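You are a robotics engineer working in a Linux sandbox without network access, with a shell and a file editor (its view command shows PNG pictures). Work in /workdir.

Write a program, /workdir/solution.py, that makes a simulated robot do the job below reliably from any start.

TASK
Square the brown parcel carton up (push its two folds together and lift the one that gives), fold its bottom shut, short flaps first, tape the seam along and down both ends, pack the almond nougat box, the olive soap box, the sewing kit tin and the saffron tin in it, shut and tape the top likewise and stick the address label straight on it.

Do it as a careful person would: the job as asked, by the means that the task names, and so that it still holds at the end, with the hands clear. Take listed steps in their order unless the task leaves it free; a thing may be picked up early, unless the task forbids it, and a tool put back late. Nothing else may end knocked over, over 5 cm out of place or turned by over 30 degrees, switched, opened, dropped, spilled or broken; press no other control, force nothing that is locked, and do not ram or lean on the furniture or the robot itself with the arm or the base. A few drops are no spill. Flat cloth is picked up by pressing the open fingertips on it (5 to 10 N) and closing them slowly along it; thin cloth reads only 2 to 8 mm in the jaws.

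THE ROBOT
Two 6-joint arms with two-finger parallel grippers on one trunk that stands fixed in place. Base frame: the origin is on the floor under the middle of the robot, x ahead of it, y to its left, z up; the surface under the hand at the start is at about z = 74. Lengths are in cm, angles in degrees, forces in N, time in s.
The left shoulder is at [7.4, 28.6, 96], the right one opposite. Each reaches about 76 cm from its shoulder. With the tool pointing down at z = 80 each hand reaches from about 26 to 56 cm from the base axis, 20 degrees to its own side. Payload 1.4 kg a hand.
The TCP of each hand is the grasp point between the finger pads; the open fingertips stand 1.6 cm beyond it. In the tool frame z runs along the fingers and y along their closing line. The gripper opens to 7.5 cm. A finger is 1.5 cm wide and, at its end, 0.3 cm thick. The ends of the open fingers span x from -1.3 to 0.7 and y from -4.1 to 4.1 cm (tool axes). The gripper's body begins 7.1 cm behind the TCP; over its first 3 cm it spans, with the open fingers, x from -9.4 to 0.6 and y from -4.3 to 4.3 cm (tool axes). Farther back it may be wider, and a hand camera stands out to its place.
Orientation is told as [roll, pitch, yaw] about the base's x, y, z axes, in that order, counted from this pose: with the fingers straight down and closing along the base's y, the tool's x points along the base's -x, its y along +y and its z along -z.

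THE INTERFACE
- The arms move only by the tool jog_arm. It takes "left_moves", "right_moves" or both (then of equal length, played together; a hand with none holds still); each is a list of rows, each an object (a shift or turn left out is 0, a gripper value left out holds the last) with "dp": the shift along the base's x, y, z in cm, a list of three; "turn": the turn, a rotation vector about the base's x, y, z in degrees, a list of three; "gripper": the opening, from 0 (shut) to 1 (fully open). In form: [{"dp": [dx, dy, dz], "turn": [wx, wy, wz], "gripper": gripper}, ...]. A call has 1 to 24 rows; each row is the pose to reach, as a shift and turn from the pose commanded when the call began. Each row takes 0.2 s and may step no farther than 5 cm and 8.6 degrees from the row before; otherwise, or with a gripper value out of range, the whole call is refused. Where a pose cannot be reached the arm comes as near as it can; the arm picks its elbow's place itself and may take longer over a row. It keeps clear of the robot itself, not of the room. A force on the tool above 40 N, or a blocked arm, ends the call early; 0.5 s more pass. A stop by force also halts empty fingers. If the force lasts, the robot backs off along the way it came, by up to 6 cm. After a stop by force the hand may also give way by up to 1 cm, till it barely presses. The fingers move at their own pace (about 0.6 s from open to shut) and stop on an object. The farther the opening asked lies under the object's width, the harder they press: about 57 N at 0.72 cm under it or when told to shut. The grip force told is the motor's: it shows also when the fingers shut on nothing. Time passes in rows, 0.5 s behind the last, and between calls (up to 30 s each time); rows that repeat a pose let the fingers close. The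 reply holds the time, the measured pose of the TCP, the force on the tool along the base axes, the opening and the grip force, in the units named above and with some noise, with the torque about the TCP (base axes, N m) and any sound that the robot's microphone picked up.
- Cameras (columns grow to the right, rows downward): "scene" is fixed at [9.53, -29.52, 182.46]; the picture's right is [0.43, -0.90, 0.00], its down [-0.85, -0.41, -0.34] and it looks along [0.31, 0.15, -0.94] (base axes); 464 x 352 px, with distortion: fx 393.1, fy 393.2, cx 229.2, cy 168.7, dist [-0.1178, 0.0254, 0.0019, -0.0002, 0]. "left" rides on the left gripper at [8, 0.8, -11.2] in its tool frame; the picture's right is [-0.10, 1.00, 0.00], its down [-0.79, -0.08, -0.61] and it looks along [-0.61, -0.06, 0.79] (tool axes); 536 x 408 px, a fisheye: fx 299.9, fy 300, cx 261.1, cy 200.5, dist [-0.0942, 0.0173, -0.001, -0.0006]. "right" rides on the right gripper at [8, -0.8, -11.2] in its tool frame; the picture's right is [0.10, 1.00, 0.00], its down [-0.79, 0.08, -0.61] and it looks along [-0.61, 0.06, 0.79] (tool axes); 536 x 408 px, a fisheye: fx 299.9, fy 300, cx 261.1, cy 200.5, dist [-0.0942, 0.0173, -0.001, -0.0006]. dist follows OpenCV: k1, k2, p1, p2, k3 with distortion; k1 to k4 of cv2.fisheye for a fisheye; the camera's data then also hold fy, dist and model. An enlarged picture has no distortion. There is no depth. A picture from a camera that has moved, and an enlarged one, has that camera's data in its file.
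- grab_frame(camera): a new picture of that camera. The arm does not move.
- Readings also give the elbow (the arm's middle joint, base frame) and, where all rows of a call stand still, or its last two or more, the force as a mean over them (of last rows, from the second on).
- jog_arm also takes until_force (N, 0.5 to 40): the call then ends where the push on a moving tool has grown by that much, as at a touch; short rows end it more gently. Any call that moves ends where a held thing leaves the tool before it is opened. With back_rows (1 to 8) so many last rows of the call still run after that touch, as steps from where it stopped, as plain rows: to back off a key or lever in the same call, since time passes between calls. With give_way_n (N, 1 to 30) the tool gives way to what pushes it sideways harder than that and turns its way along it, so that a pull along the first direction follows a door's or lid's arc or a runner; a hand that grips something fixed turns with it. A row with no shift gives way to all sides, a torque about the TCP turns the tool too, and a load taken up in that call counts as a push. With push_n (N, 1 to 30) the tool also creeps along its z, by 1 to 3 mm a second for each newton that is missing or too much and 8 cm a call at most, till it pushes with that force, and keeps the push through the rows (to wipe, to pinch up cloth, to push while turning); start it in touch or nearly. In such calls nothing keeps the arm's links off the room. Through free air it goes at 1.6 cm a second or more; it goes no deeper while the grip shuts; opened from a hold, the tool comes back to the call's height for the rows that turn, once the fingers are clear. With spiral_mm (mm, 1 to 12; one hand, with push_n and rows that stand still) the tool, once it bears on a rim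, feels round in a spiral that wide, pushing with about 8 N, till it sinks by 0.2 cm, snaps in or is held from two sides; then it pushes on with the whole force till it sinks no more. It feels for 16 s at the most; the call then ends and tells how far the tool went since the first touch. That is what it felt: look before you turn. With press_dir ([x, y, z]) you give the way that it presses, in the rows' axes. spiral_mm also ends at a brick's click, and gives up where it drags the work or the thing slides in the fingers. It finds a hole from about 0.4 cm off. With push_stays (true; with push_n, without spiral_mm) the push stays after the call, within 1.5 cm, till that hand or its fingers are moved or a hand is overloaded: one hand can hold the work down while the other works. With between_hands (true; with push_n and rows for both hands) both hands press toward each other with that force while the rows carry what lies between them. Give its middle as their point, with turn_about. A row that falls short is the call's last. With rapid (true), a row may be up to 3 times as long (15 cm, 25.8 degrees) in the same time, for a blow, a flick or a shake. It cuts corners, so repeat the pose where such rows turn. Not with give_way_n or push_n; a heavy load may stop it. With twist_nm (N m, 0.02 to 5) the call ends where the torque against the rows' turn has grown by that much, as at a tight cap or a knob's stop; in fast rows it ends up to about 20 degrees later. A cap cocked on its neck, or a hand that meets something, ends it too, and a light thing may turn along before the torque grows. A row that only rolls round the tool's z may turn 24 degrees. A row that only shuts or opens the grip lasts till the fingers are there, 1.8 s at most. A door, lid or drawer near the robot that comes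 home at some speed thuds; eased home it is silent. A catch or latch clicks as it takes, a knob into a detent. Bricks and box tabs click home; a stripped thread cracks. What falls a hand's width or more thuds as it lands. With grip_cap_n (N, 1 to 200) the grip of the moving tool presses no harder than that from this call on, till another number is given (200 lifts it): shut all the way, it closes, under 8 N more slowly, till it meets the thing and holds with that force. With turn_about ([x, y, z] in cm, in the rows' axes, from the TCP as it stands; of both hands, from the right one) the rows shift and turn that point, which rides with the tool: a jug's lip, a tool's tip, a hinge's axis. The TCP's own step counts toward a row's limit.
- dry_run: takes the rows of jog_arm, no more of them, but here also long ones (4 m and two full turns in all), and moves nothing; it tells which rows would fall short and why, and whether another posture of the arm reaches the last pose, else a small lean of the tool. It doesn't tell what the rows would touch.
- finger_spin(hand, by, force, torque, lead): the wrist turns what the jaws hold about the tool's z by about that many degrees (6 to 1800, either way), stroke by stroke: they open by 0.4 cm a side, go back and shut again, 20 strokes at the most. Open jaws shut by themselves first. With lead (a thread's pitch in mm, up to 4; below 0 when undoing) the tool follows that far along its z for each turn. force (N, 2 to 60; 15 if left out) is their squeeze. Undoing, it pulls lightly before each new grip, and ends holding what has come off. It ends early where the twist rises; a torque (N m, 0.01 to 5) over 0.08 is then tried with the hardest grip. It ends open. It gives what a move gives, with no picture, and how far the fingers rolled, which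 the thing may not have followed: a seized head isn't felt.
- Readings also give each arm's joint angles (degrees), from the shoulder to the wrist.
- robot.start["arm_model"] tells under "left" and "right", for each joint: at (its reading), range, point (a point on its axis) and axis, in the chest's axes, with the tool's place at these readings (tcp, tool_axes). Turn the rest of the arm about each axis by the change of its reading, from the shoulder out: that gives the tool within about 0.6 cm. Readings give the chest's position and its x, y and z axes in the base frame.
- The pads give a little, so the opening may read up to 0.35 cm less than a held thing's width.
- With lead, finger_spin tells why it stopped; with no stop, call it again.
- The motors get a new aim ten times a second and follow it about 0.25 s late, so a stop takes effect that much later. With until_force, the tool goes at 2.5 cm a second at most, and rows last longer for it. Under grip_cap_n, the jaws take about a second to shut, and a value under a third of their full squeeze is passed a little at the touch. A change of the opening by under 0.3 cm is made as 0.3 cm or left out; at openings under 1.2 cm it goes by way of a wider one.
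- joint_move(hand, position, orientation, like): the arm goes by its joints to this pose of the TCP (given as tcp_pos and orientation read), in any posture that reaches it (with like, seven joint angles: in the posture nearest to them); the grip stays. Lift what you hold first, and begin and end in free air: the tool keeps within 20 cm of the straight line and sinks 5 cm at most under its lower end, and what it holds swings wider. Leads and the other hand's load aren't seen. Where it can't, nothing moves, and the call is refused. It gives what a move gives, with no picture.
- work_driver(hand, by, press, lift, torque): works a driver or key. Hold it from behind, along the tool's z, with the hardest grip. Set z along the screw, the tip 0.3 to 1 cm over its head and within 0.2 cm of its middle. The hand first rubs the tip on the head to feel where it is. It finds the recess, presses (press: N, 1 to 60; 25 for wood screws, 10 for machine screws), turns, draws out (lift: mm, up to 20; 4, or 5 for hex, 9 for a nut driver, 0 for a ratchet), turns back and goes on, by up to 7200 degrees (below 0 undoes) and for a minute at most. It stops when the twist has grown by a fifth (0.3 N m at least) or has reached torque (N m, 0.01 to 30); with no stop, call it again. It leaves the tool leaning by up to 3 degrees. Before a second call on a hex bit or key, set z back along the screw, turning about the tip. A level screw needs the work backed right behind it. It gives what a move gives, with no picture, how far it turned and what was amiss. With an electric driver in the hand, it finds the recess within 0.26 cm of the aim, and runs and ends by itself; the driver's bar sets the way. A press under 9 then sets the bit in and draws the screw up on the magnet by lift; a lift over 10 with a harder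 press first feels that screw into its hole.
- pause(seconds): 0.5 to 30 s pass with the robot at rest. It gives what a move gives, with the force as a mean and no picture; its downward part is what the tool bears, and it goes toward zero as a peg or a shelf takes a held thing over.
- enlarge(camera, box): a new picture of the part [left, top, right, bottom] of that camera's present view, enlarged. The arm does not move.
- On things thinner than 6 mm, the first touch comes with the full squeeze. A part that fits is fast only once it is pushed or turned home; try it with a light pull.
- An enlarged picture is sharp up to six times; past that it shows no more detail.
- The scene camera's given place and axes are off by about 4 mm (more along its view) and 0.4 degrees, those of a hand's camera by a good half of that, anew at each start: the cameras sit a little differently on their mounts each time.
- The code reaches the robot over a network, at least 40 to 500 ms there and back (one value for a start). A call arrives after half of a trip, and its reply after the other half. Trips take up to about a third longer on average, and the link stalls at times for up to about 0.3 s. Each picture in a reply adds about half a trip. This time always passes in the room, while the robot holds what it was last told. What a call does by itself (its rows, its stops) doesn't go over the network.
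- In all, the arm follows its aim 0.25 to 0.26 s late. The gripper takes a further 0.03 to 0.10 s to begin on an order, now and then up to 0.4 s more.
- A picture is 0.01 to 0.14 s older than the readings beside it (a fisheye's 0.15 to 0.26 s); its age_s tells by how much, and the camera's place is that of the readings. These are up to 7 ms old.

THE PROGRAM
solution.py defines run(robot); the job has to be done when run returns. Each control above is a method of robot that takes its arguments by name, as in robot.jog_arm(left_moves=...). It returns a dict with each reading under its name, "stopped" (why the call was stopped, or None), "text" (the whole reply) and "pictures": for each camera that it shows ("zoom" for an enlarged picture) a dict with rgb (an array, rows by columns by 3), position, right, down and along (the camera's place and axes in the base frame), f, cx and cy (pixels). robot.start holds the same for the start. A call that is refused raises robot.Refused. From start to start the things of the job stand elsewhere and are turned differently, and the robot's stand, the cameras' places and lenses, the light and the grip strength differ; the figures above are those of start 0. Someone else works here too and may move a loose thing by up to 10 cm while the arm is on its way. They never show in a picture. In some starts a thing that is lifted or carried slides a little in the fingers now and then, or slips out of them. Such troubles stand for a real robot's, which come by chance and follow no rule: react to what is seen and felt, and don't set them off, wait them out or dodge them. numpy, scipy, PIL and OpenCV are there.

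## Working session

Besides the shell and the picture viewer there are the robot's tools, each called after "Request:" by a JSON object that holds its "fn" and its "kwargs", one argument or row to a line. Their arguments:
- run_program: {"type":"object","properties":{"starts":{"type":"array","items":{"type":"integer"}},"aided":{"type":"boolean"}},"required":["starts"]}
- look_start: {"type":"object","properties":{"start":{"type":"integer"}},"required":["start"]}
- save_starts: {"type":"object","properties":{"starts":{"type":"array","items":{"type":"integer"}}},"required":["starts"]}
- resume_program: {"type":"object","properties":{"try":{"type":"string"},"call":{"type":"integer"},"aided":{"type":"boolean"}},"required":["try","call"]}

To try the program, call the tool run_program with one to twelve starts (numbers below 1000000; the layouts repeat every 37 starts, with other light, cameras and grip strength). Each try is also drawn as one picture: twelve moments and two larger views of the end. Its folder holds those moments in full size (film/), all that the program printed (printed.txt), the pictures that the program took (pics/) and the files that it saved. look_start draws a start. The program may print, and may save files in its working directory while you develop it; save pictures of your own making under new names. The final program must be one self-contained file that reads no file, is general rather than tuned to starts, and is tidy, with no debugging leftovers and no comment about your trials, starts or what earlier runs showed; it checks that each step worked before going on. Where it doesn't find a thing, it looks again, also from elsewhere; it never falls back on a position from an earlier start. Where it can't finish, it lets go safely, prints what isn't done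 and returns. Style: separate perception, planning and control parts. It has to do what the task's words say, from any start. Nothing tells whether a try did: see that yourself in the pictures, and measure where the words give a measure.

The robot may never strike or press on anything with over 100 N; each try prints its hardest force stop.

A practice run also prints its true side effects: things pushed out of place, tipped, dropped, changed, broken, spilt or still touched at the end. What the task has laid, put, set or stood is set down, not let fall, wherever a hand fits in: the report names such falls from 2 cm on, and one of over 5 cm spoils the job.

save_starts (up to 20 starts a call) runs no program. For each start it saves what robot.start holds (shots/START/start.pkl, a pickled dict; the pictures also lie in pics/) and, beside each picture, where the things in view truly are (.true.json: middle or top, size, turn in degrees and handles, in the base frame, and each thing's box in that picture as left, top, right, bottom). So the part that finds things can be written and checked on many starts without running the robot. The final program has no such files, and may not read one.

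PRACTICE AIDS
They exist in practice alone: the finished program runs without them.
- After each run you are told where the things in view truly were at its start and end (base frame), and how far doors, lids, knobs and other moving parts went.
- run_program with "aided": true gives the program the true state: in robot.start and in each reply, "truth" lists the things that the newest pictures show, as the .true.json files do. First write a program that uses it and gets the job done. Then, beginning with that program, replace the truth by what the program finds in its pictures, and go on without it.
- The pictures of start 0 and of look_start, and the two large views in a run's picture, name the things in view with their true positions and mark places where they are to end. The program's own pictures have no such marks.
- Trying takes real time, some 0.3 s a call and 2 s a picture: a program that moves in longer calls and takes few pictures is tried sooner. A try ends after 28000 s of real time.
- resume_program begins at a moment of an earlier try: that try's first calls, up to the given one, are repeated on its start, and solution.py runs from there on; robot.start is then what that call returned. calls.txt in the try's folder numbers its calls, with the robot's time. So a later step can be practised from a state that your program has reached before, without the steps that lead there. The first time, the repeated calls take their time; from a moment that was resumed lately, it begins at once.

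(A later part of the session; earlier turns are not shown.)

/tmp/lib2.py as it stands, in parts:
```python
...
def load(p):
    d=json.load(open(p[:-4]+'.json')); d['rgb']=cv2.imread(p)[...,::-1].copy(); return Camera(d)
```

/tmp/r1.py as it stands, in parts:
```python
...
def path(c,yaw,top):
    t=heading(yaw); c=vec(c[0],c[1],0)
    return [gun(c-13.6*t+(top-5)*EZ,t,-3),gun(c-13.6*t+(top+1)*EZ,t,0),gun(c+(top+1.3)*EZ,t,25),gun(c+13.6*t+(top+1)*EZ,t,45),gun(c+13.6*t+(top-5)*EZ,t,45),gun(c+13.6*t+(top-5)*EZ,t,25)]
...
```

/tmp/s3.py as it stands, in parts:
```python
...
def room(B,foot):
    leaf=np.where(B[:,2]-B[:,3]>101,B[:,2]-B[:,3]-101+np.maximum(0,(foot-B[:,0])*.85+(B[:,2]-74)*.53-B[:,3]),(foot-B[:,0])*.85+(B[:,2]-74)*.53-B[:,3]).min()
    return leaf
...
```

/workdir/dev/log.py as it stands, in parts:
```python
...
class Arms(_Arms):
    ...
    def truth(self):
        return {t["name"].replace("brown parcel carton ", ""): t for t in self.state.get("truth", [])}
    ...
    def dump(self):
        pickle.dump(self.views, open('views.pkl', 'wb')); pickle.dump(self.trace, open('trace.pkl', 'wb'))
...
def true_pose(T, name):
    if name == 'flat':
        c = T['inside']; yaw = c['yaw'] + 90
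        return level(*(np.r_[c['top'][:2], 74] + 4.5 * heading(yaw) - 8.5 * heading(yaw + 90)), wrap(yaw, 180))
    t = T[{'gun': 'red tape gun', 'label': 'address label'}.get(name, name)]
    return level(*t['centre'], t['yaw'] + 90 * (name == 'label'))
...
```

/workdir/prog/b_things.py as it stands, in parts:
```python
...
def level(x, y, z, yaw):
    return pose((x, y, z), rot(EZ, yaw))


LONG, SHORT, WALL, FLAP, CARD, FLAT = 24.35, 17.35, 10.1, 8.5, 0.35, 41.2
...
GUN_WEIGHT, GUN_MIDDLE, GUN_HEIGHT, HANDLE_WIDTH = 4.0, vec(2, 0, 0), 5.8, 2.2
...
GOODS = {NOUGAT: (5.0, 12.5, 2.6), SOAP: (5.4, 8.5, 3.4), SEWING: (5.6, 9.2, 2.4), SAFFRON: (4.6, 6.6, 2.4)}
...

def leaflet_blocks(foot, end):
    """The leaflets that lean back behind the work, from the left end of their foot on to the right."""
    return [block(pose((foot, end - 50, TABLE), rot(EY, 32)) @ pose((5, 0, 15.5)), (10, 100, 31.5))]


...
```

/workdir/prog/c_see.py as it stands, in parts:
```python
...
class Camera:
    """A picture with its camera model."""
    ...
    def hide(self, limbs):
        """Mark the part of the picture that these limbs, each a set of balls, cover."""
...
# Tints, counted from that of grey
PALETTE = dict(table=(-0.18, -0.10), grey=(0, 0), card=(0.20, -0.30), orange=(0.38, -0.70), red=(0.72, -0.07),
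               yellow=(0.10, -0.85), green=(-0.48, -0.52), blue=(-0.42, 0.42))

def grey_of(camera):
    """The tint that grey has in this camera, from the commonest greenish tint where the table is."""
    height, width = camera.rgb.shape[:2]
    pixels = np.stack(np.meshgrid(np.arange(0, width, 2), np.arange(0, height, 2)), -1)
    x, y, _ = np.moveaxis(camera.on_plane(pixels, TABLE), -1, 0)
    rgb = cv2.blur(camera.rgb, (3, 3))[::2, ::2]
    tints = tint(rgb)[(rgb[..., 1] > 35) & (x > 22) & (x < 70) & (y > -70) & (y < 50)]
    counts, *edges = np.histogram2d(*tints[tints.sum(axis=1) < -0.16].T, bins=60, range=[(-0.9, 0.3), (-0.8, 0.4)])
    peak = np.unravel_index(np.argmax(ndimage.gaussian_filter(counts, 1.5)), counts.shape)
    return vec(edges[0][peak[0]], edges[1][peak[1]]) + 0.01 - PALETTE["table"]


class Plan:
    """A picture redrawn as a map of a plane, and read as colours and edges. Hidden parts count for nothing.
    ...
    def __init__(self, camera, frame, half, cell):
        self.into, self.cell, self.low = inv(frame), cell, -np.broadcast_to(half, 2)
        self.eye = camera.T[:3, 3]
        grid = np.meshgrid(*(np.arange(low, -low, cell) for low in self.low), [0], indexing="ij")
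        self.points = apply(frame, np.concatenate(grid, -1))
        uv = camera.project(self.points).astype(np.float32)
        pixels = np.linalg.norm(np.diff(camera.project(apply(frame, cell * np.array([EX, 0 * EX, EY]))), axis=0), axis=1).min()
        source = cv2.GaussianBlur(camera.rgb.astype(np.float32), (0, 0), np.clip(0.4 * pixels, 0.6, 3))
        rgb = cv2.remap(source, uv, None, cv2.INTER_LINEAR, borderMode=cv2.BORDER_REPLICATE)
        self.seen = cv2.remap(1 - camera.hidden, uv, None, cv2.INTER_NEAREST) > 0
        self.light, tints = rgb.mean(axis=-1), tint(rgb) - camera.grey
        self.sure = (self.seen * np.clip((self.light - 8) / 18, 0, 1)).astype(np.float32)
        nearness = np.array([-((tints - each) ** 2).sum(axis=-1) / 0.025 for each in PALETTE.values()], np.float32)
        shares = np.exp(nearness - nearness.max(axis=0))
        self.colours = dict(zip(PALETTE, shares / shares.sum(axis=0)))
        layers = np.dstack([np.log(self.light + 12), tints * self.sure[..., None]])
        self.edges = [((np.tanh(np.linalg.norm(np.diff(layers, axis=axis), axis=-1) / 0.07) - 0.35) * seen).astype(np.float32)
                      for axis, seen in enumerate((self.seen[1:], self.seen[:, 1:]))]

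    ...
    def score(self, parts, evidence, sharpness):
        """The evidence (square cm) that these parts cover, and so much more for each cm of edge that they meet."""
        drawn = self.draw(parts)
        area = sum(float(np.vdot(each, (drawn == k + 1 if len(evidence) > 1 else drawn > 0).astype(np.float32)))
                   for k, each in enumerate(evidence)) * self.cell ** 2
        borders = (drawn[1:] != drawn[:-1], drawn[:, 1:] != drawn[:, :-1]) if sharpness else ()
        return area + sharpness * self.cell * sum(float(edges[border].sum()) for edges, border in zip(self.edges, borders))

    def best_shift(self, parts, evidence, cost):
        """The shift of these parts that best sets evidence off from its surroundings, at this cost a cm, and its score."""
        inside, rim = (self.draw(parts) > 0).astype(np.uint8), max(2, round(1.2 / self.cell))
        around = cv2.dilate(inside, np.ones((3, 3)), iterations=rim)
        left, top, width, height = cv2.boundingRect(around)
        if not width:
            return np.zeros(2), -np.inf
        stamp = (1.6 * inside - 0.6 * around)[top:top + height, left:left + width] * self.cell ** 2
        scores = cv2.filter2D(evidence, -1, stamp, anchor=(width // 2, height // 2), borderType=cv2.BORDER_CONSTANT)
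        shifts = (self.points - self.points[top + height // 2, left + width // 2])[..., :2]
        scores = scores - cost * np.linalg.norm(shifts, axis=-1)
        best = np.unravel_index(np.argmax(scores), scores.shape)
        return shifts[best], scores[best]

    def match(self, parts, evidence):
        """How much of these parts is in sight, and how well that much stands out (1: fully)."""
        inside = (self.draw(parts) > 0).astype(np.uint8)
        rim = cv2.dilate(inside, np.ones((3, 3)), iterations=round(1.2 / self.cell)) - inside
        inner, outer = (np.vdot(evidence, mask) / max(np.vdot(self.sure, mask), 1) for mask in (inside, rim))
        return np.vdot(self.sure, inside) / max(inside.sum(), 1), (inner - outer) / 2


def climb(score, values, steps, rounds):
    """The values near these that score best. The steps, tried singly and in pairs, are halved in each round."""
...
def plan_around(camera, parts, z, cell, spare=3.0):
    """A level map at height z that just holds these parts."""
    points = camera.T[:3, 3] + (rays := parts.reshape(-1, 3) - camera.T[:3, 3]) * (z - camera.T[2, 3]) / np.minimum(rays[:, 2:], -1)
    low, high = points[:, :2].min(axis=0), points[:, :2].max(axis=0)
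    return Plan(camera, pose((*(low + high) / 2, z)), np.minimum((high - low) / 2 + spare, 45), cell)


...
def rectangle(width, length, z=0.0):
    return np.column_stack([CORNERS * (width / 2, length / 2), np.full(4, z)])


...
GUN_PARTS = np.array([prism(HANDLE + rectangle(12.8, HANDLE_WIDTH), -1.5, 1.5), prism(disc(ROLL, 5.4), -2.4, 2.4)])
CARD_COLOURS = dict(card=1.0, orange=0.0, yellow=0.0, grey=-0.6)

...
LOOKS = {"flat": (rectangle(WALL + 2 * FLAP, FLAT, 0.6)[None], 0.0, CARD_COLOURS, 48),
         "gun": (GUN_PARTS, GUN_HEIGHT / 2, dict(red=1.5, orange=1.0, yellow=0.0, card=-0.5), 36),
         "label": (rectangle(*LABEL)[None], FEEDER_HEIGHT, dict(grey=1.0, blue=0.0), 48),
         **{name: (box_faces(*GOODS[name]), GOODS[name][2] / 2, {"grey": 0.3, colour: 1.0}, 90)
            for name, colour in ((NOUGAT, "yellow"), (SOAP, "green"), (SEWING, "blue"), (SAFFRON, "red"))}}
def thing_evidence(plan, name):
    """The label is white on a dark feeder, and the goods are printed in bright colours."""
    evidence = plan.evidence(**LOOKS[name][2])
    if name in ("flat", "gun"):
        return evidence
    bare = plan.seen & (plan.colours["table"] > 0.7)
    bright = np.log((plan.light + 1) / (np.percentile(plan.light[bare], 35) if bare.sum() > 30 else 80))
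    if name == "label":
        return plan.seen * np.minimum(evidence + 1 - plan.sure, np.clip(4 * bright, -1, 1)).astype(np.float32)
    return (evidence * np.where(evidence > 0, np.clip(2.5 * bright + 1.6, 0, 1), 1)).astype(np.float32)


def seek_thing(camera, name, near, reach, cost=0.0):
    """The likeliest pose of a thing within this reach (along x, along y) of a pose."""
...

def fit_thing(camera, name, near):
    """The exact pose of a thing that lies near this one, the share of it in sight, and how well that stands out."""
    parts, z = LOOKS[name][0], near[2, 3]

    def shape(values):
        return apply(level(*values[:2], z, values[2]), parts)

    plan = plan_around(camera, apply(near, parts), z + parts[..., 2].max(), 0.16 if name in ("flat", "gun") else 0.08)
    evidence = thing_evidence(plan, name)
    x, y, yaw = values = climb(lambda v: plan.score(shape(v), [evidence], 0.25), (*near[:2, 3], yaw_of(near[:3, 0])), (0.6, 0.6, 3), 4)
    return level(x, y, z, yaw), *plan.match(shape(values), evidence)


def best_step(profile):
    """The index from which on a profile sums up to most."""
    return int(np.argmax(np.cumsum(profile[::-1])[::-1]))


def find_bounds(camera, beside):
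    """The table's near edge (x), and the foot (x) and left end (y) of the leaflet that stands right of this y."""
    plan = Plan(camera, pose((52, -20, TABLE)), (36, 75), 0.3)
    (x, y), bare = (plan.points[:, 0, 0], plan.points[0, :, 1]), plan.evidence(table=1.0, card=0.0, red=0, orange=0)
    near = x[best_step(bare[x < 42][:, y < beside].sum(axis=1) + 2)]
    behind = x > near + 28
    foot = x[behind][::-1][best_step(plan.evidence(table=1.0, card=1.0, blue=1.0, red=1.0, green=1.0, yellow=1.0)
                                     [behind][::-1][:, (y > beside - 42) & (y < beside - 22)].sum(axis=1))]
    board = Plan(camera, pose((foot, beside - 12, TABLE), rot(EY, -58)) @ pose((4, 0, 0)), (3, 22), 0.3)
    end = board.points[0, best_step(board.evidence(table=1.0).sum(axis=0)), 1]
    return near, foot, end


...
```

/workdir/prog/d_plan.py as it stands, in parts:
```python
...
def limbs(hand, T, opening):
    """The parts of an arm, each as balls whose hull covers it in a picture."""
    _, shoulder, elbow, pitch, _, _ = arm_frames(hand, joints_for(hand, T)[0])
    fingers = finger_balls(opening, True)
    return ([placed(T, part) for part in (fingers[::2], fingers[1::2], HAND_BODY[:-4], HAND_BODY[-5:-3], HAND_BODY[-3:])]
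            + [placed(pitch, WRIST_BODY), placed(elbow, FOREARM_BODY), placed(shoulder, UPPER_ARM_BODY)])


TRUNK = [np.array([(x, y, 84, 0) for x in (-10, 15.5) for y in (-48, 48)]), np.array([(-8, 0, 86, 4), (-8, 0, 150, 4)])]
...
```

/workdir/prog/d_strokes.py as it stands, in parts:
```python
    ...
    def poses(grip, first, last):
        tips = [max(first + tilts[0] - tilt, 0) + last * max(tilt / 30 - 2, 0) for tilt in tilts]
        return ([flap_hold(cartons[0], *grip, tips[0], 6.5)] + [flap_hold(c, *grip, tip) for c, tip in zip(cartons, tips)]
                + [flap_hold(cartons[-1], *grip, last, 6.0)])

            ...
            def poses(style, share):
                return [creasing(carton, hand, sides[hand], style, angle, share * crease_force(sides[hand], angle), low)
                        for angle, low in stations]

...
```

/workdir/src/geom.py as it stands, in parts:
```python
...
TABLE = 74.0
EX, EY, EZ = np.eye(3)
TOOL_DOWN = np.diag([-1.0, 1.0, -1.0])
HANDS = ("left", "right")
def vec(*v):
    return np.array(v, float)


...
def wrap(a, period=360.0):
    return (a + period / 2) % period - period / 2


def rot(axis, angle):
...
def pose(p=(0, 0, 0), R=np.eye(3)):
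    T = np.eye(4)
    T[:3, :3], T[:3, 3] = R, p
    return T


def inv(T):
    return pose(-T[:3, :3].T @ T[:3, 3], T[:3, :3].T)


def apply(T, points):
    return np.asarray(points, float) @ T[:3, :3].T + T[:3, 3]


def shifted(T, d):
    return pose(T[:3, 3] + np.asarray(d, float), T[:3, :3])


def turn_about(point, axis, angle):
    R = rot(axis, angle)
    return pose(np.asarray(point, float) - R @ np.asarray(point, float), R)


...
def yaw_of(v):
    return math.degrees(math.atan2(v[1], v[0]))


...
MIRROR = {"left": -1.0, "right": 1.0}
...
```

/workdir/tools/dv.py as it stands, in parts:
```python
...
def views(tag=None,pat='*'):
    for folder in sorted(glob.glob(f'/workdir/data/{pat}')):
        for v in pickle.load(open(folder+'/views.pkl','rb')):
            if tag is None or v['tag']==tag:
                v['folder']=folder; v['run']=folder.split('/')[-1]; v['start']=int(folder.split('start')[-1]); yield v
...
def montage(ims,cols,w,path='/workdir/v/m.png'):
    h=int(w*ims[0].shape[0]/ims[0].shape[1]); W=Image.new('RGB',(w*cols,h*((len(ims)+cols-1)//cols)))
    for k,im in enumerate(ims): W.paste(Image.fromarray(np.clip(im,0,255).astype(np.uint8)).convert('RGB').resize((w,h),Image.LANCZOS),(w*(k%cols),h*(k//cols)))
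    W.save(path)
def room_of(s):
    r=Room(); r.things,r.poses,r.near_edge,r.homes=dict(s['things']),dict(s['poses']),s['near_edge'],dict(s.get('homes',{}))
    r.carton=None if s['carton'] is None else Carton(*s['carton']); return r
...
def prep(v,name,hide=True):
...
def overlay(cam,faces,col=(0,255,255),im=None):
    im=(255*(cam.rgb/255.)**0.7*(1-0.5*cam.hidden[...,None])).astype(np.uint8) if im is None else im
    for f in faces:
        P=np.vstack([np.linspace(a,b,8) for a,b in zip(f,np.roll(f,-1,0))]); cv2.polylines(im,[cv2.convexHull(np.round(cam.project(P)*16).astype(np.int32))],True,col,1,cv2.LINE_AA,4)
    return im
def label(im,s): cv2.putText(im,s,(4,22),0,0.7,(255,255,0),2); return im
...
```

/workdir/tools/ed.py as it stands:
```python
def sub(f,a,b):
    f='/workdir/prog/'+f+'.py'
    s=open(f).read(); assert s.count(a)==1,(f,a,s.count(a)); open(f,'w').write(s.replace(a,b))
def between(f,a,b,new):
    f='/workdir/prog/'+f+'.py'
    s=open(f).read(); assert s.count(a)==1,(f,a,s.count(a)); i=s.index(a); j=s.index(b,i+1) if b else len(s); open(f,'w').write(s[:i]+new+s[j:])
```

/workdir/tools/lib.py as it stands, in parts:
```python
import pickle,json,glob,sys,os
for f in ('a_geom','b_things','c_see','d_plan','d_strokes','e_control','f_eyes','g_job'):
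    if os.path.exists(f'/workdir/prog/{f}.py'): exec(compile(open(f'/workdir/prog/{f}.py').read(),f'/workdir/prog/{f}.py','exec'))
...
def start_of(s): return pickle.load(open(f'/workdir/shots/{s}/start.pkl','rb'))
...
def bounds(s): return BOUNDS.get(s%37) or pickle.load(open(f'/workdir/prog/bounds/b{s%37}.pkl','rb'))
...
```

View /workdir/v/m.png

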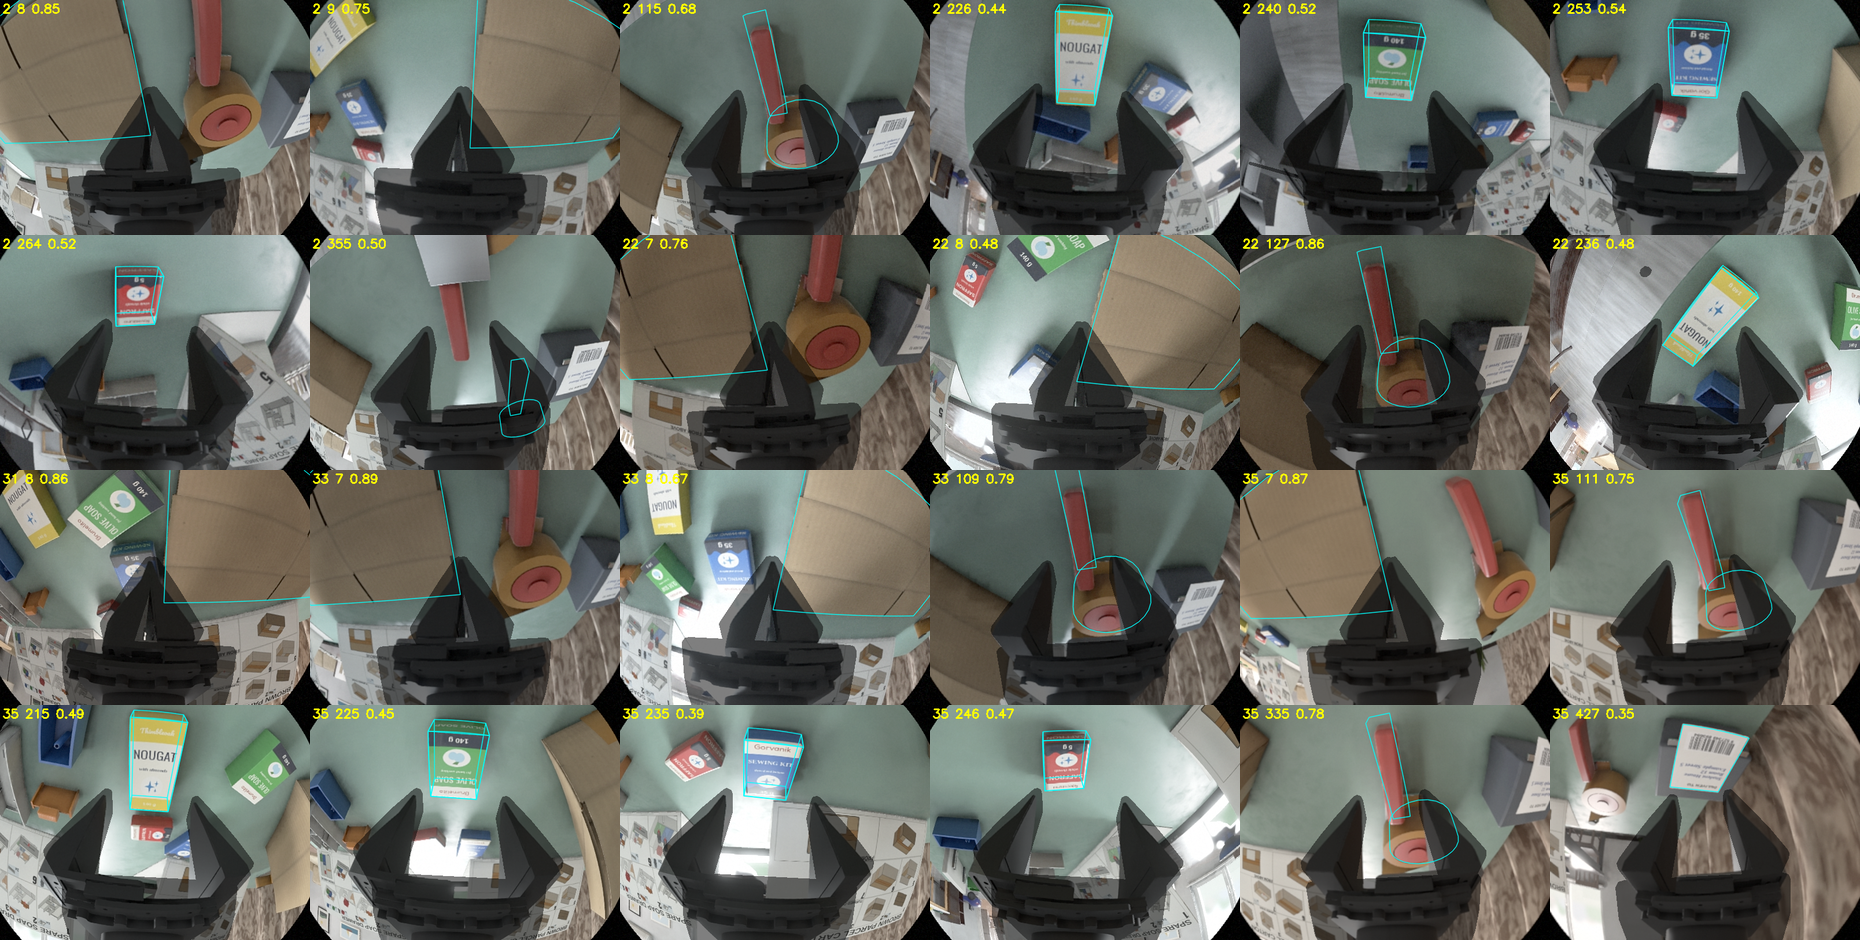

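```bash
cd /workdir; export OMP_NUM_THREADS=1 OPENBLAS_NUM_THREADS=1; python3 - <<'E'
import sys; sys.path.insert(0,'tools')
from ed import *
sub('c_see','''         "label": (''','''         "handle": (GUN_PARTS[:1], GUN_HEIGHT / 2, dict(red=1.0), 36),
         "label": (''')
sub('c_see','{"grey": 0.3, colour: 1.0}','{"grey": 0.0, colour: 1.0}')
sub('c_see','if name in ("flat", "gun"):\n        return evidence','if name not in (*GOODS, "label"):\n        return evidence')
between('c_see','def fit_thing','def best_step','''def fit_thing(camera, name, near, focus=None):
    """The exact pose of a thing that lies near this one, the share of it in sight, and how well that stands out.

    With a focus, a point of the thing, only the part around that point counts."""
    parts, pivot = apply(near, LOOKS[name][0]), near[:3, 3] if focus is None else apply(near, focus)
    top, cell = parts[..., 2].max(), 0.16 if name in ("flat", "gun") else 0.08
    plan = plan_around(camera, parts, top, cell) if focus is None else Plan(camera, pose((*pivot[:2], top)), 6, 0.08)
    evidence = thing_evidence(plan, name)

    def motion(values):
        return shifted(turn_about(pivot, EZ, values[2]), (*values[:2], 0))

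    moved = motion(climb(lambda values: plan.score(apply(motion(values), parts), [evidence], 0.25), (0, 0, 0), (0.6, 0.6, 3), 4))
    return moved @ near, *plan.match(apply(moved, parts), evidence)


''')
E
cat > /tmp/a.py <<'E'
exec(open('/workdir/tools/dv.py').read())
ims=[]; R={}
for v in views():
    if v['tag'] not in('flat','close'): continue
    name=v.get('name','flat'); cam=prep(v,v['hand']); room=room_of(v['room'])
    try: true=true_pose(v['truth'],name)
    except KeyError: continue
    near=room.poses[name]; p=vec(0,0,0)
    if name not in GOODS and abs(yaw_of(near[:3,0]))>48 or v['start']==41 and v['n']>10: continue
    if name=='flat':
        p=vec(apply(inv(true),v['at'][v['hand']][:3,3])[0],-MIRROR[v['hand']]*FLAT/2,0); T,vis,q=fit_thing(cam,name,true,p)
    else:
        if name=='gun': name='handle'; p=vec(-10,-1.7,0)
        T,vis,q=fit_thing(cam,name,seek_thing(cam,name,near,(12,12),0.3))
    e=np.r_[(apply(T,p)-apply(true,p))[:2],wrap(yaw_of(T[:3,0])-yaw_of(true[:3,0]),180)]
    if name=='flat': e[:2]=0,(apply(T,p)-apply(true,p))@true[:3,1]
    R.setdefault(name+v['hand'][0]*(name=='flat'),[]).append('%d:%.1f,%.1f,%.0f q%.1f'%(v['start'],*e,q))
    if np.hypot(*e[:2])>1.1 or q<0.3: ims.append(label(overlay(cam,apply(T,LOOKS[name][0])),f"{v['start']} {v['n']} {q:.2f}"))
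for k,r in R.items(): print(k,' | '.join(r))
montage(ims[:12],6,310)
E
time python3 /tmp/a.py
cat > /tmp/s.py <<'E'
exec(open('/workdir/tools/dv.py').read())
OUT=[]
for s in sorted(int(d) for d in os.listdir('shots'))[int(sys.argv[1])::2]:
    S=start_of(s); cam=Camera(S['pictures']['scene']); cam.grey=grey_of(cam); T=truth(s)
    for h in HANDS: cam.hide(limbs(h,pose(S[h+'_tcp_pos'],Rotation.from_euler("xyz",S[h+"_orientation"],degrees=True).as_matrix()@TOOL_DOWN),7.5))
    cam.hide(TRUNK); r={}; faces=[]
    for name in ('gun','label','flat',*GOODS):
        near,reach=((level(50,27,0,0),(20,16)) if name=='gun' else (level(48,r['gun'][3][1,3]+16,0,0),(20,7)) if name=='label' else (level(42,-8,0,0),(16,20)) if name=='flat' else (level(46,-35,0,0),(28,28)))
        P,vis,q=fit_thing(cam,name,seek_thing(cam,name,near,reach))
        try: true=true_pose(T,name); e=np.r_[(P-true)[:2,3],wrap(yaw_of(P[:3,0])-yaw_of(true[:3,0]),180)]; tv=fit_thing(cam,name,true)[1]
        except KeyError: e=np.full(3,np.nan); tv=0
        r[name]=(e,vis,q,P,tv); faces+=list(apply(P,LOOKS[name][0]))
    b=find_bounds(cam,r['gun'][3][1,3]); faces+=[np.array([(b[0],-60,74),(b[0],40,74)]),np.array([(b[1],b[2],74),(b[1],b[2]-40,74)])]
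    OUT.append(dict(s=s,r=r,b=b,tb=bounds(s),im=label(overlay(cam,faces),str(s))))
pickle.dump(OUT,open(f'/tmp/s_{sys.argv[1]}.pkl','wb'))
E
cat > /tmp/sr.py <<'E'
exec(open('/workdir/tools/dv.py').read())
O=sorted([o for f in glob.glob('/tmp/s_*.pkl') for o in pickle.load(open(f,'rb'))],key=lambda o:o['s']); bad=set()
for name in ('gun','label','flat',*GOODS):
    good=[o['r'][name] for o in O if np.hypot(*o['r'][name][0][:2])<3]
    E=np.array([g[0] for g in good]); print(name,len(good),'mean',E.mean(0),'sd',E.std(0),'q',np.percentile([g[2] for g in good],[0,5,50]))
    print('    ',[(o['s'],'v%.1f q%.2f tv%.1f'%(o['r'][name][1],o['r'][name][2],o['r'][name][4])) for o in O if not np.hypot(*o['r'][name][0][:2])<3 and o['r'][name][4]>0.3], 'max q of hidden',max([o['r'][name][2] for o in O if not np.hypot(*o['r'][name][0][:2])<3 and o['r'][name][1]>0.6]+[0]))
    bad|={o['s'] for o in O if not np.hypot(*o['r'][name][0][:2])<3 and o['r'][name][4]>0.6}
D=np.array([vec(*o['b'])-vec(*o['tb'])[[0,2,3]] for o in O]); print(np.median(D,0)); print([(o['s'],*d.round().astype(int).tolist()) for o,d in zip(O,D) if np.abs(d).max()>3])
bad|={o['s'] for o,d in zip(O,D) if np.abs(d).max()>4}
montage([o['im'] for o in O if o['s'] in bad][:20],5,380,'/workdir/v/n.png')
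E
time (python3 /tmp/s.py 0 & python3 /tmp/s.py 1; wait); python3 /tmp/sr.py
```

```text
flatl 2:0.0,0.0,4 q0.9 | 22:0.0,-1.3,-2 q0.9 | 31:0.0,0.2,-2 q0.9 | 33:0.0,0.4,-0 q0.9 | 35:0.0,-0.2,3 q0.9 | 36:0.0,-0.1,-4 q0.9 | 41:0.0,-1.4,-2 q0.9 | 44:0.0,-0.6,5 q0.9 | 47:0.0,-0.6,0 q0.9 | 53:0.0,-0.1,-3 q0.9 | 54:0.0,-0.9,1 q0.9 | 9:0.0,-0.0,3 q0.9
flatr 2:0.0,0.0,-2 q0.9 | 22:0.0,0.7,-4 q0.9 | 31:0.0,0.2,1 q0.9 | 33:0.0,0.6,-3 q0.9 | 35:0.0,-0.2,0 q0.9 | 36:0.0,-0.0,-0 q0.9 | 41:0.0,-0.1,-1 q0.9 | 44:0.0,0.5,-1 q0.9 | 47:0.0,0.5,-2 q0.9 | 53:0.0,0.1,4 q0.9 | 54:0.0,-0.5,3 q0.9 | 9:0.0,-0.4,0 q0.9
handle 2:-0.6,-0.1,3 q0.8 | 2:-3.3,-3.4,3 q0.7 | 22:-0.0,-1.0,-2 q0.9 | 31:0.6,0.1,-0 q0.8 | 33:-1.3,-0.1,1 q0.9 | 35:0.5,0.2,3 q0.8 | 35:0.4,0.1,4 q0.8 | 36:0.9,-0.2,-5 q0.9 | 44:0.6,-0.0,5 q0.9 | 44:0.6,-0.2,6 q0.9 | 47:1.0,0.0,0 q0.9 | 47:0.7,-0.1,1 q0.9 | 53:0.9,0.1,-2 q0.9 | 54:0.6,-0.7,2 q0.9 | 9:0.3,-0.2,3 q0.9 | 9:0.2,-0.3,2 q0.9
almond nougat box 2:-0.2,-0.6,1 q0.4 | 22:0.1,-1.4,-4 q0.4 | 35:-0.1,-0.2,0 q0.5 | 44:0.2,0.0,0 q0.4 | 44:0.3,-0.4,-0 q0.4 | 47:0.1,0.0,-2 q0.3 | 53:-10.3,-1.5,3 q0.6 | 9:0.5,-2.0,0 q0.4
olive soap box 2:-0.1,-0.2,1 q0.5 | 35:-0.1,-0.4,1 q0.4 | 44:0.1,0.2,0 q0.5 | 47:0.0,0.4,-3 q0.5 | 9:0.4,-1.7,-1 q0.5
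sewing kit tin 2:0.3,-0.6,2 q0.5 | 35:0.1,-0.4,-2 q0.4 | 44:0.1,0.1,-1 q0.5 | 47:0.1,0.2,-3 q0.5 | 9:1.6,-1.0,-2 q0.4 | 9:1.1,-0.9,-1 q0.5
saffron tin 2:-0.1,-0.3,-2 q0.5 | 35:-0.6,0.2,0 q0.4 | 44:0.3,-0.3,0 q0.4 | 47:0.1,-0.1,-2 q0.5 | 9:3.5,-1.5,0 q0.2
label 35:0.4,0.5,3 q0.3 | 44:0.4,0.6,5 q0.3 | 9:0.2,-0.4,3 q0.3
gun 76 mean [ 0.41  0.26 -1.62] sd [ 0.71  0.99 10.72] q [0.46 0.72 0.89]
     [(3, 'v1.0 q0.84 tv1.0'), (40, 'v1.0 q0.90 tv1.0'), (77, 'v1.0 q0.90 tv1.0')] max q of hidden 0.9025624
label 77 mean [ 0.2   0.29 -0.96] sd [0.72 0.81 7.78] q [0.07 0.17 0.29]
     [(107, 'v0.9 q0.43 tv0.6')] max q of hidden 0.43428046
flat 83 mean [0.09 0.32 0.31] sd [0.69 0.63 0.44] q [0.63 0.73 0.84]
     [(58, 'v0.6 q0.76 tv0.6')] max q of hidden 0.7603203
almond nougat box 49 mean [0.12 0.21 1.65] sd [ 0.67  0.64 11.81] q [0.26 0.3  0.37]
     [(0, 'v0.1 q0.43 tv0.9'), (3, 'v0.0 q0.44 tv1.0'), (5, 'v0.0 q0.34 tv1.0'), (7, 'v0.0 q0.10 tv1.0'), (9, 'v0.1 q0.21 tv1.0'), (15, 'v0.0 q0.26 tv0.7'), (16, 'v0.0 q0.49 tv1.0'), (18, 'v0.0 q-0.09 tv0.7'), (19, 'v0.0 q0.02 tv0.7'), (24, 'v0.0 q0.01 tv0.7'), (25, 'v0.0 q0.20 tv0.6'), (27, 'v0.0 q-0.03 tv1.0'), (44, 'v0.2 q0.10 tv1.0'), (45, 'v0.0 q0.21 tv1.0'), (52, 'v0.0 q-0.01 tv1.0'), (55, 'v0.0 q0.42 tv1.0'), (60, 'v0.0 q0.13 tv1.0'), (61, 'v0.0 q0.09 tv1.0'), (64, 'v0.0 q0.02 tv1.0'), (70, 'v0.0 q-0.01 tv0.9'), (71, 'v0.0 q0.33 tv1.0'), (84, 'v0.0 q0.09 tv1.0'), (96, 'v0.0 q0.42 tv1.0')] max q of hidden 0
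olive soap box 61 mean [0.24 0.16 2.71] sd [ 0.73  0.7  24.65] q [0.3  0.35 0.43]
     [(2, 'v0.4 q0.55 tv0.5'), (38, 'v0.4 q0.45 tv0.4'), (39, 'v0.0 q0.08 tv1.0'), (52, 'v0.0 q-0.04 tv1.0'), (67, 'v0.0 q0.20 tv0.5'), (78, 'v0.6 q0.56 tv0.6')] max q of hidden 0.56073046
sewing kit tin 64 mean [0.07 0.14 0.25] sd [ 0.87  0.59 11.3 ] q [0.36 0.41 0.49]
     [(10, 'v0.0 q0.07 tv0.4'), (15, 'v0.6 q0.61 tv0.5'), (57, 'v1.0 q0.47 tv0.7'), (78, 'v0.5 q0.64 tv0.5')] max q of hidden 0.52895176
saffron tin 70 mean [0.04 0.25 0.39] sd [ 0.72  0.73 19.04] q [0.28 0.31 0.41]
     [(38, 'v0.9 q0.25 tv1.0'), (66, 'v0.0 q-0.12 tv0.4')] max q of hidden 0.29677346
[-0.   -0.   -0.45]
[(4, -1, 7, 2), (13, 0, 0, -8), (15, 1, 1, -4), (19, 0, 4, 2), (20, -2, 1, -15), (24, 0, 0, -8), (28, 0, 0, -4), (32, 0, 0, -10), (33, 1, 11, 6), (35, 0, 0, -4), (41, -1, -5, 11), (51, 0, 0, 4), (52, 1, 12, -17), (55, 3, 0, 3), (57, 0, 0, -13), (61, 0, -1, -10), (65, 1, 0, -5), (69, 1, 1, -10), (72, 1, 1, -4), (78, 0, 10, 4), (88, 1, 0, 12), (93, 0, 2, 9), (94, 1, 1, -16), (109, 1, 1, -4)]
real	0m10.543s
user	0m10.264s
sys	0m0.265s

real	1m28.336s
user	2m41.318s
sys	0m6.846s
```

View /workdir/v/n.png

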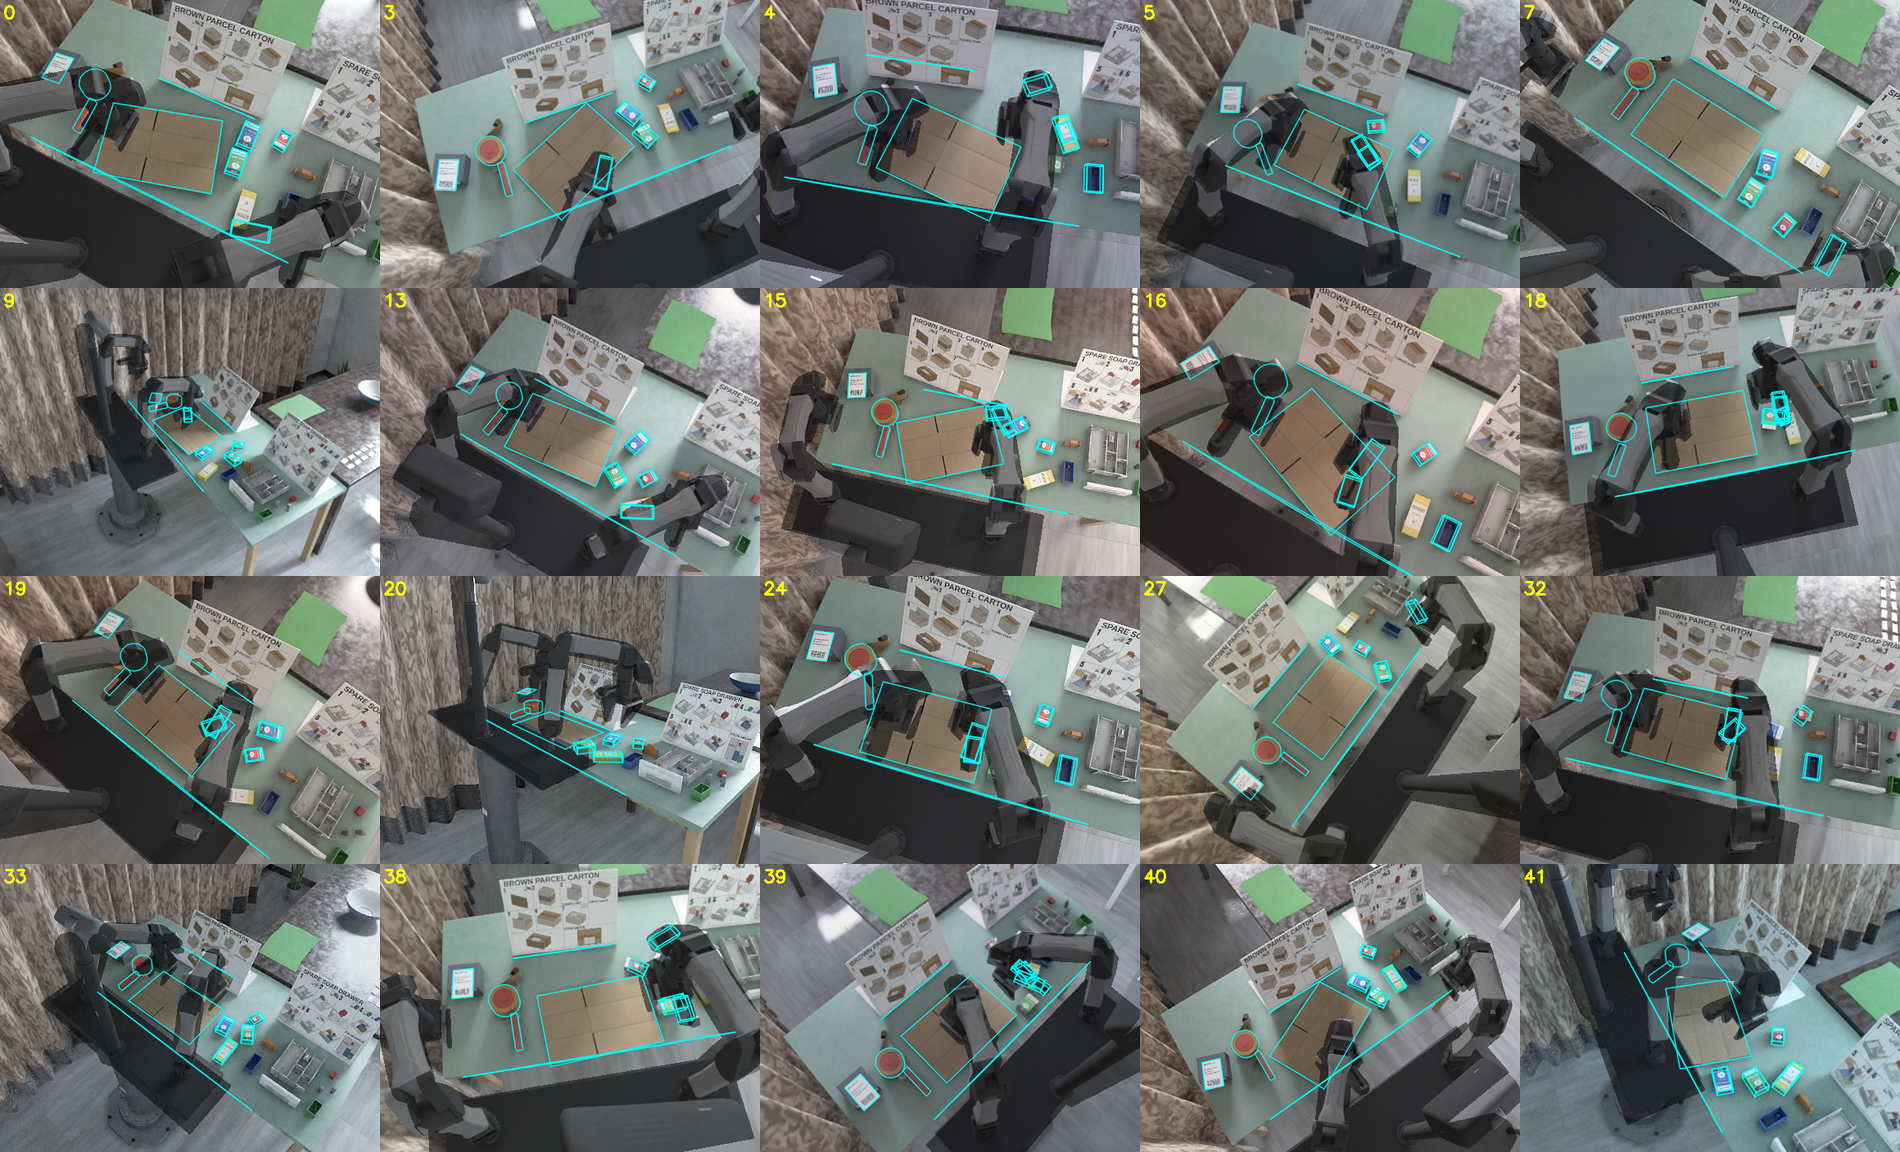

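View /workdir/v/m.png

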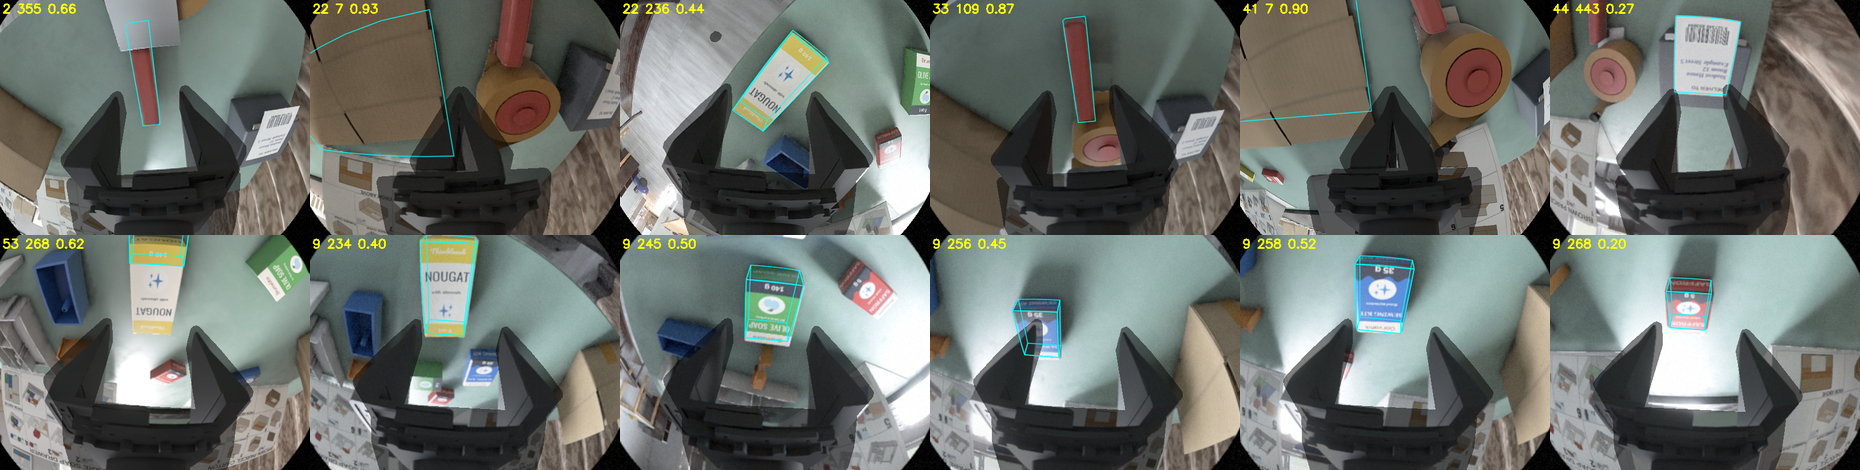

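```bash
cd /workdir; export OMP_NUM_THREADS=1 OPENBLAS_NUM_THREADS=1; python3 - <<'E'
import sys; sys.path.insert(0,'tools')
from ed import *
between('c_see','PALETTE = ','def grey_of','''PALETTE = dict(table=[(-0.18, -0.10)], grey=[(0, 0)], card=[(0.20, -0.30)], orange=[(0.38, -0.70)],
               red=[(0.72, -0.07), (0.4, 0.0)], yellow=[(0.10, -0.85), (0.02, -0.42)], green=[(-0.44, -0.48)],
               blue=[(-0.42, 0.42), (-0.22, 0.24)])


''')
sub('c_see','''+ 0.01 - PALETTE["table"]''','''+ 0.01 - PALETTE["table"][0]''')
sub('c_see','''        nearness = np.array([-((tints - each) ** 2).sum(axis=-1) / 0.025 for each in PALETTE.values()], np.float32)
''','''        nearness = np.float32([-40 * np.min([((tints - shade) ** 2).sum(axis=-1) for shade in shades], axis=0)
                               for shades in PALETTE.values()])
''')
sub('c_see','orange=0.0, yellow=0.0, grey=-0.6)','orange=0.0, yellow=0.7, grey=-0.6)')
sub('c_see','{"grey": 0.0, colour: 1.0}','{"grey": 0.1, "card": -0.5, "orange": -0.5, colour: 1.5}')
sub('c_see','''        scores = cv2.filter2D(evidence, -1, stamp, anchor=(width // 2, height // 2), borderType=cv2.BORDER_CONSTANT)
''','''        scores = cv2.filter2D(evidence - 0.5 * ~self.seen + 0.5, -1, stamp, anchor=(width // 2, height // 2),
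                              borderType=cv2.BORDER_CONSTANT)
''')
between('c_see','    behind = x > near + 28','# -----','''    board = Plan(camera, pose((near + 46, beside - 26, TABLE)), (26, 45), 0.3)
    evidence = [board.evidence(grey=1.0, card=0.0, orange=0.0)]

    def score(values):
        leaflet = pose((values[0], values[1] - LEAFLET_WIDTH / 2, TABLE), rot(EY, -58)) @ pose((6, 0, 0))
        return board.score(apply(leaflet, rectangle(12, LEAFLET_WIDTH))[None], evidence, 1.0)

    return near, *climb(score, max(itertools.product(near + np.arange(32, 54), beside + np.arange(-26, 12, 2)), key=score), (0.6, 1), 2)


''')
sub('c_see','''    (x, y), bare = (plan.points[:, 0, 0], plan.points[0, :, 1]), plan.evidence(table=1.0, card=0.0, red=0, orange=0)
''','''    x, y, bare = plan.points[:, 0, 0], plan.points[0, :, 1], plan.evidence(table=1.0, card=0.0, red=0, orange=0)
''')
sub('b_things','''def leaflet_blocks''','''LEAFLET_WIDTH = 40.0


def leaflet_blocks''')
E
cat > /tmp/w.py <<'E'
exec(open('/workdir/tools/dv.py').read())
for v in views('survey'):
    cam=prep(v,'scene'); g=v['room']['poses']['gun'][1,3]; near,foot,end=find_bounds(cam,g)
    board=Plan(cam,pose((near+46,g-26,TABLE)),(60,60),0.3); ev=[board.evidence(grey=1.,card=0.,orange=0.)]
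    def score(u): return board.score(apply(pose((u[0],u[1],TABLE),rot(EZ,u[5])@rot(EY,-u[4]))@pose((u[3]/2,-u[2]/2,0)),rectangle(u[3],u[2]))[None],[0.1*ev[0]],1.)
    print(v['start'],vec(near,foot,end),vec(*bounds(v['start']))[[0,2,3]],climb(score,(foot,end,40,31,58,0),(1,1,2,2,3,2),3))
E
python3 /tmp/w.py;  python3 /tmp/a.py | grep -v '^flat\|^handle'
```

```text
2 [20.8 74.4 24. ] [20.8 66.4 26.6] [74.4  24.25 44.5  31.5  59.5   0.  ]
22 [16.  69.9 23.6] [17. 57. 14.] [69.4  23.85 38.   37.   47.5   0.  ]
31 [26.5 81.3  1.5] [26.8  72.85  0.5 ] [81.8  2.5 36.  29.  58.   0. ]
33 [16.9 73.2 24.5] [16.  61.3 23.3] [73.45 24.75 40.   40.   51.25 -0.5 ]
35 [30.1 83.4 21. ] [30. 75. 27.] [81.9 20.  40.  22.5 56.5  0. ]
36 [22.  74.   8.9] [21.25 65.5   6.05] [74.    8.9  38.   43.   60.25  0.  ]
41 [16.  66.3 21.4] [16.9 57.4 20. ] [66.55 21.4  40.   35.   55.    0.5 ]
44 [26.5 80.1 19. ] [26.5  71.95 18.2 ] [82.1 20.  33.5 39.5 65.5 -2. ]
47 [20.5 73.5 23.2] [21.  64.7 17. ] [71.  22.2 42.  51.  53.5 -2. ]
53 [21.1 73.1 21.1] [21.1  65.8  22.25] [73.6  23.85 32.   39.5  55.    0.  ]
54 [35.5 89.7 15.6] [35.65 80.35 12.2 ] [88.45 15.6  35.5  33.5  47.5   2.  ]
9 [24.7 80.1 17.9] [26.2 70.9 12.5] [80.1 18.4 40.  29.  53.5 -1. ]
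almond nougat box 2:-0.2,-0.8,1 q0.5 | 22:0.1,-1.4,-5 q0.6 | 35:-0.1,-0.1,1 q0.6 | 44:0.2,0.1,-0 q0.6 | 44:0.3,-0.4,-0 q0.5 | 47:0.2,0.0,-2 q0.5 | 53:-0.4,-0.1,3 q0.5 | 9:1.0,-1.8,-0 q0.5
olive soap box 2:-0.1,-0.2,1 q0.6 | 35:-0.2,-0.4,1 q0.5 | 44:0.1,0.2,0 q0.6 | 47:0.0,0.4,-2 q0.6 | 9:0.4,-1.7,-0 q0.6
sewing kit tin 2:0.3,-0.6,1 q0.7 | 35:-0.2,-0.3,0 q0.5 | 44:0.1,0.1,-1 q0.7 | 47:0.1,0.1,-3 q0.7 | 9:1.5,-1.0,-2 q0.7 | 9:1.1,-0.9,-1 q0.7
saffron tin 2:-0.2,-0.3,-1 q0.7 | 35:-0.6,0.1,-1 q0.6 | 44:0.3,-0.3,0 q0.7 | 47:0.2,-0.1,-1 q0.7 | 9:3.5,-1.5,1 q0.5
label 35:0.4,0.5,3 q0.3 | 44:0.4,0.6,5 q0.3 | 9:0.2,-0.4,3 q0.3
```

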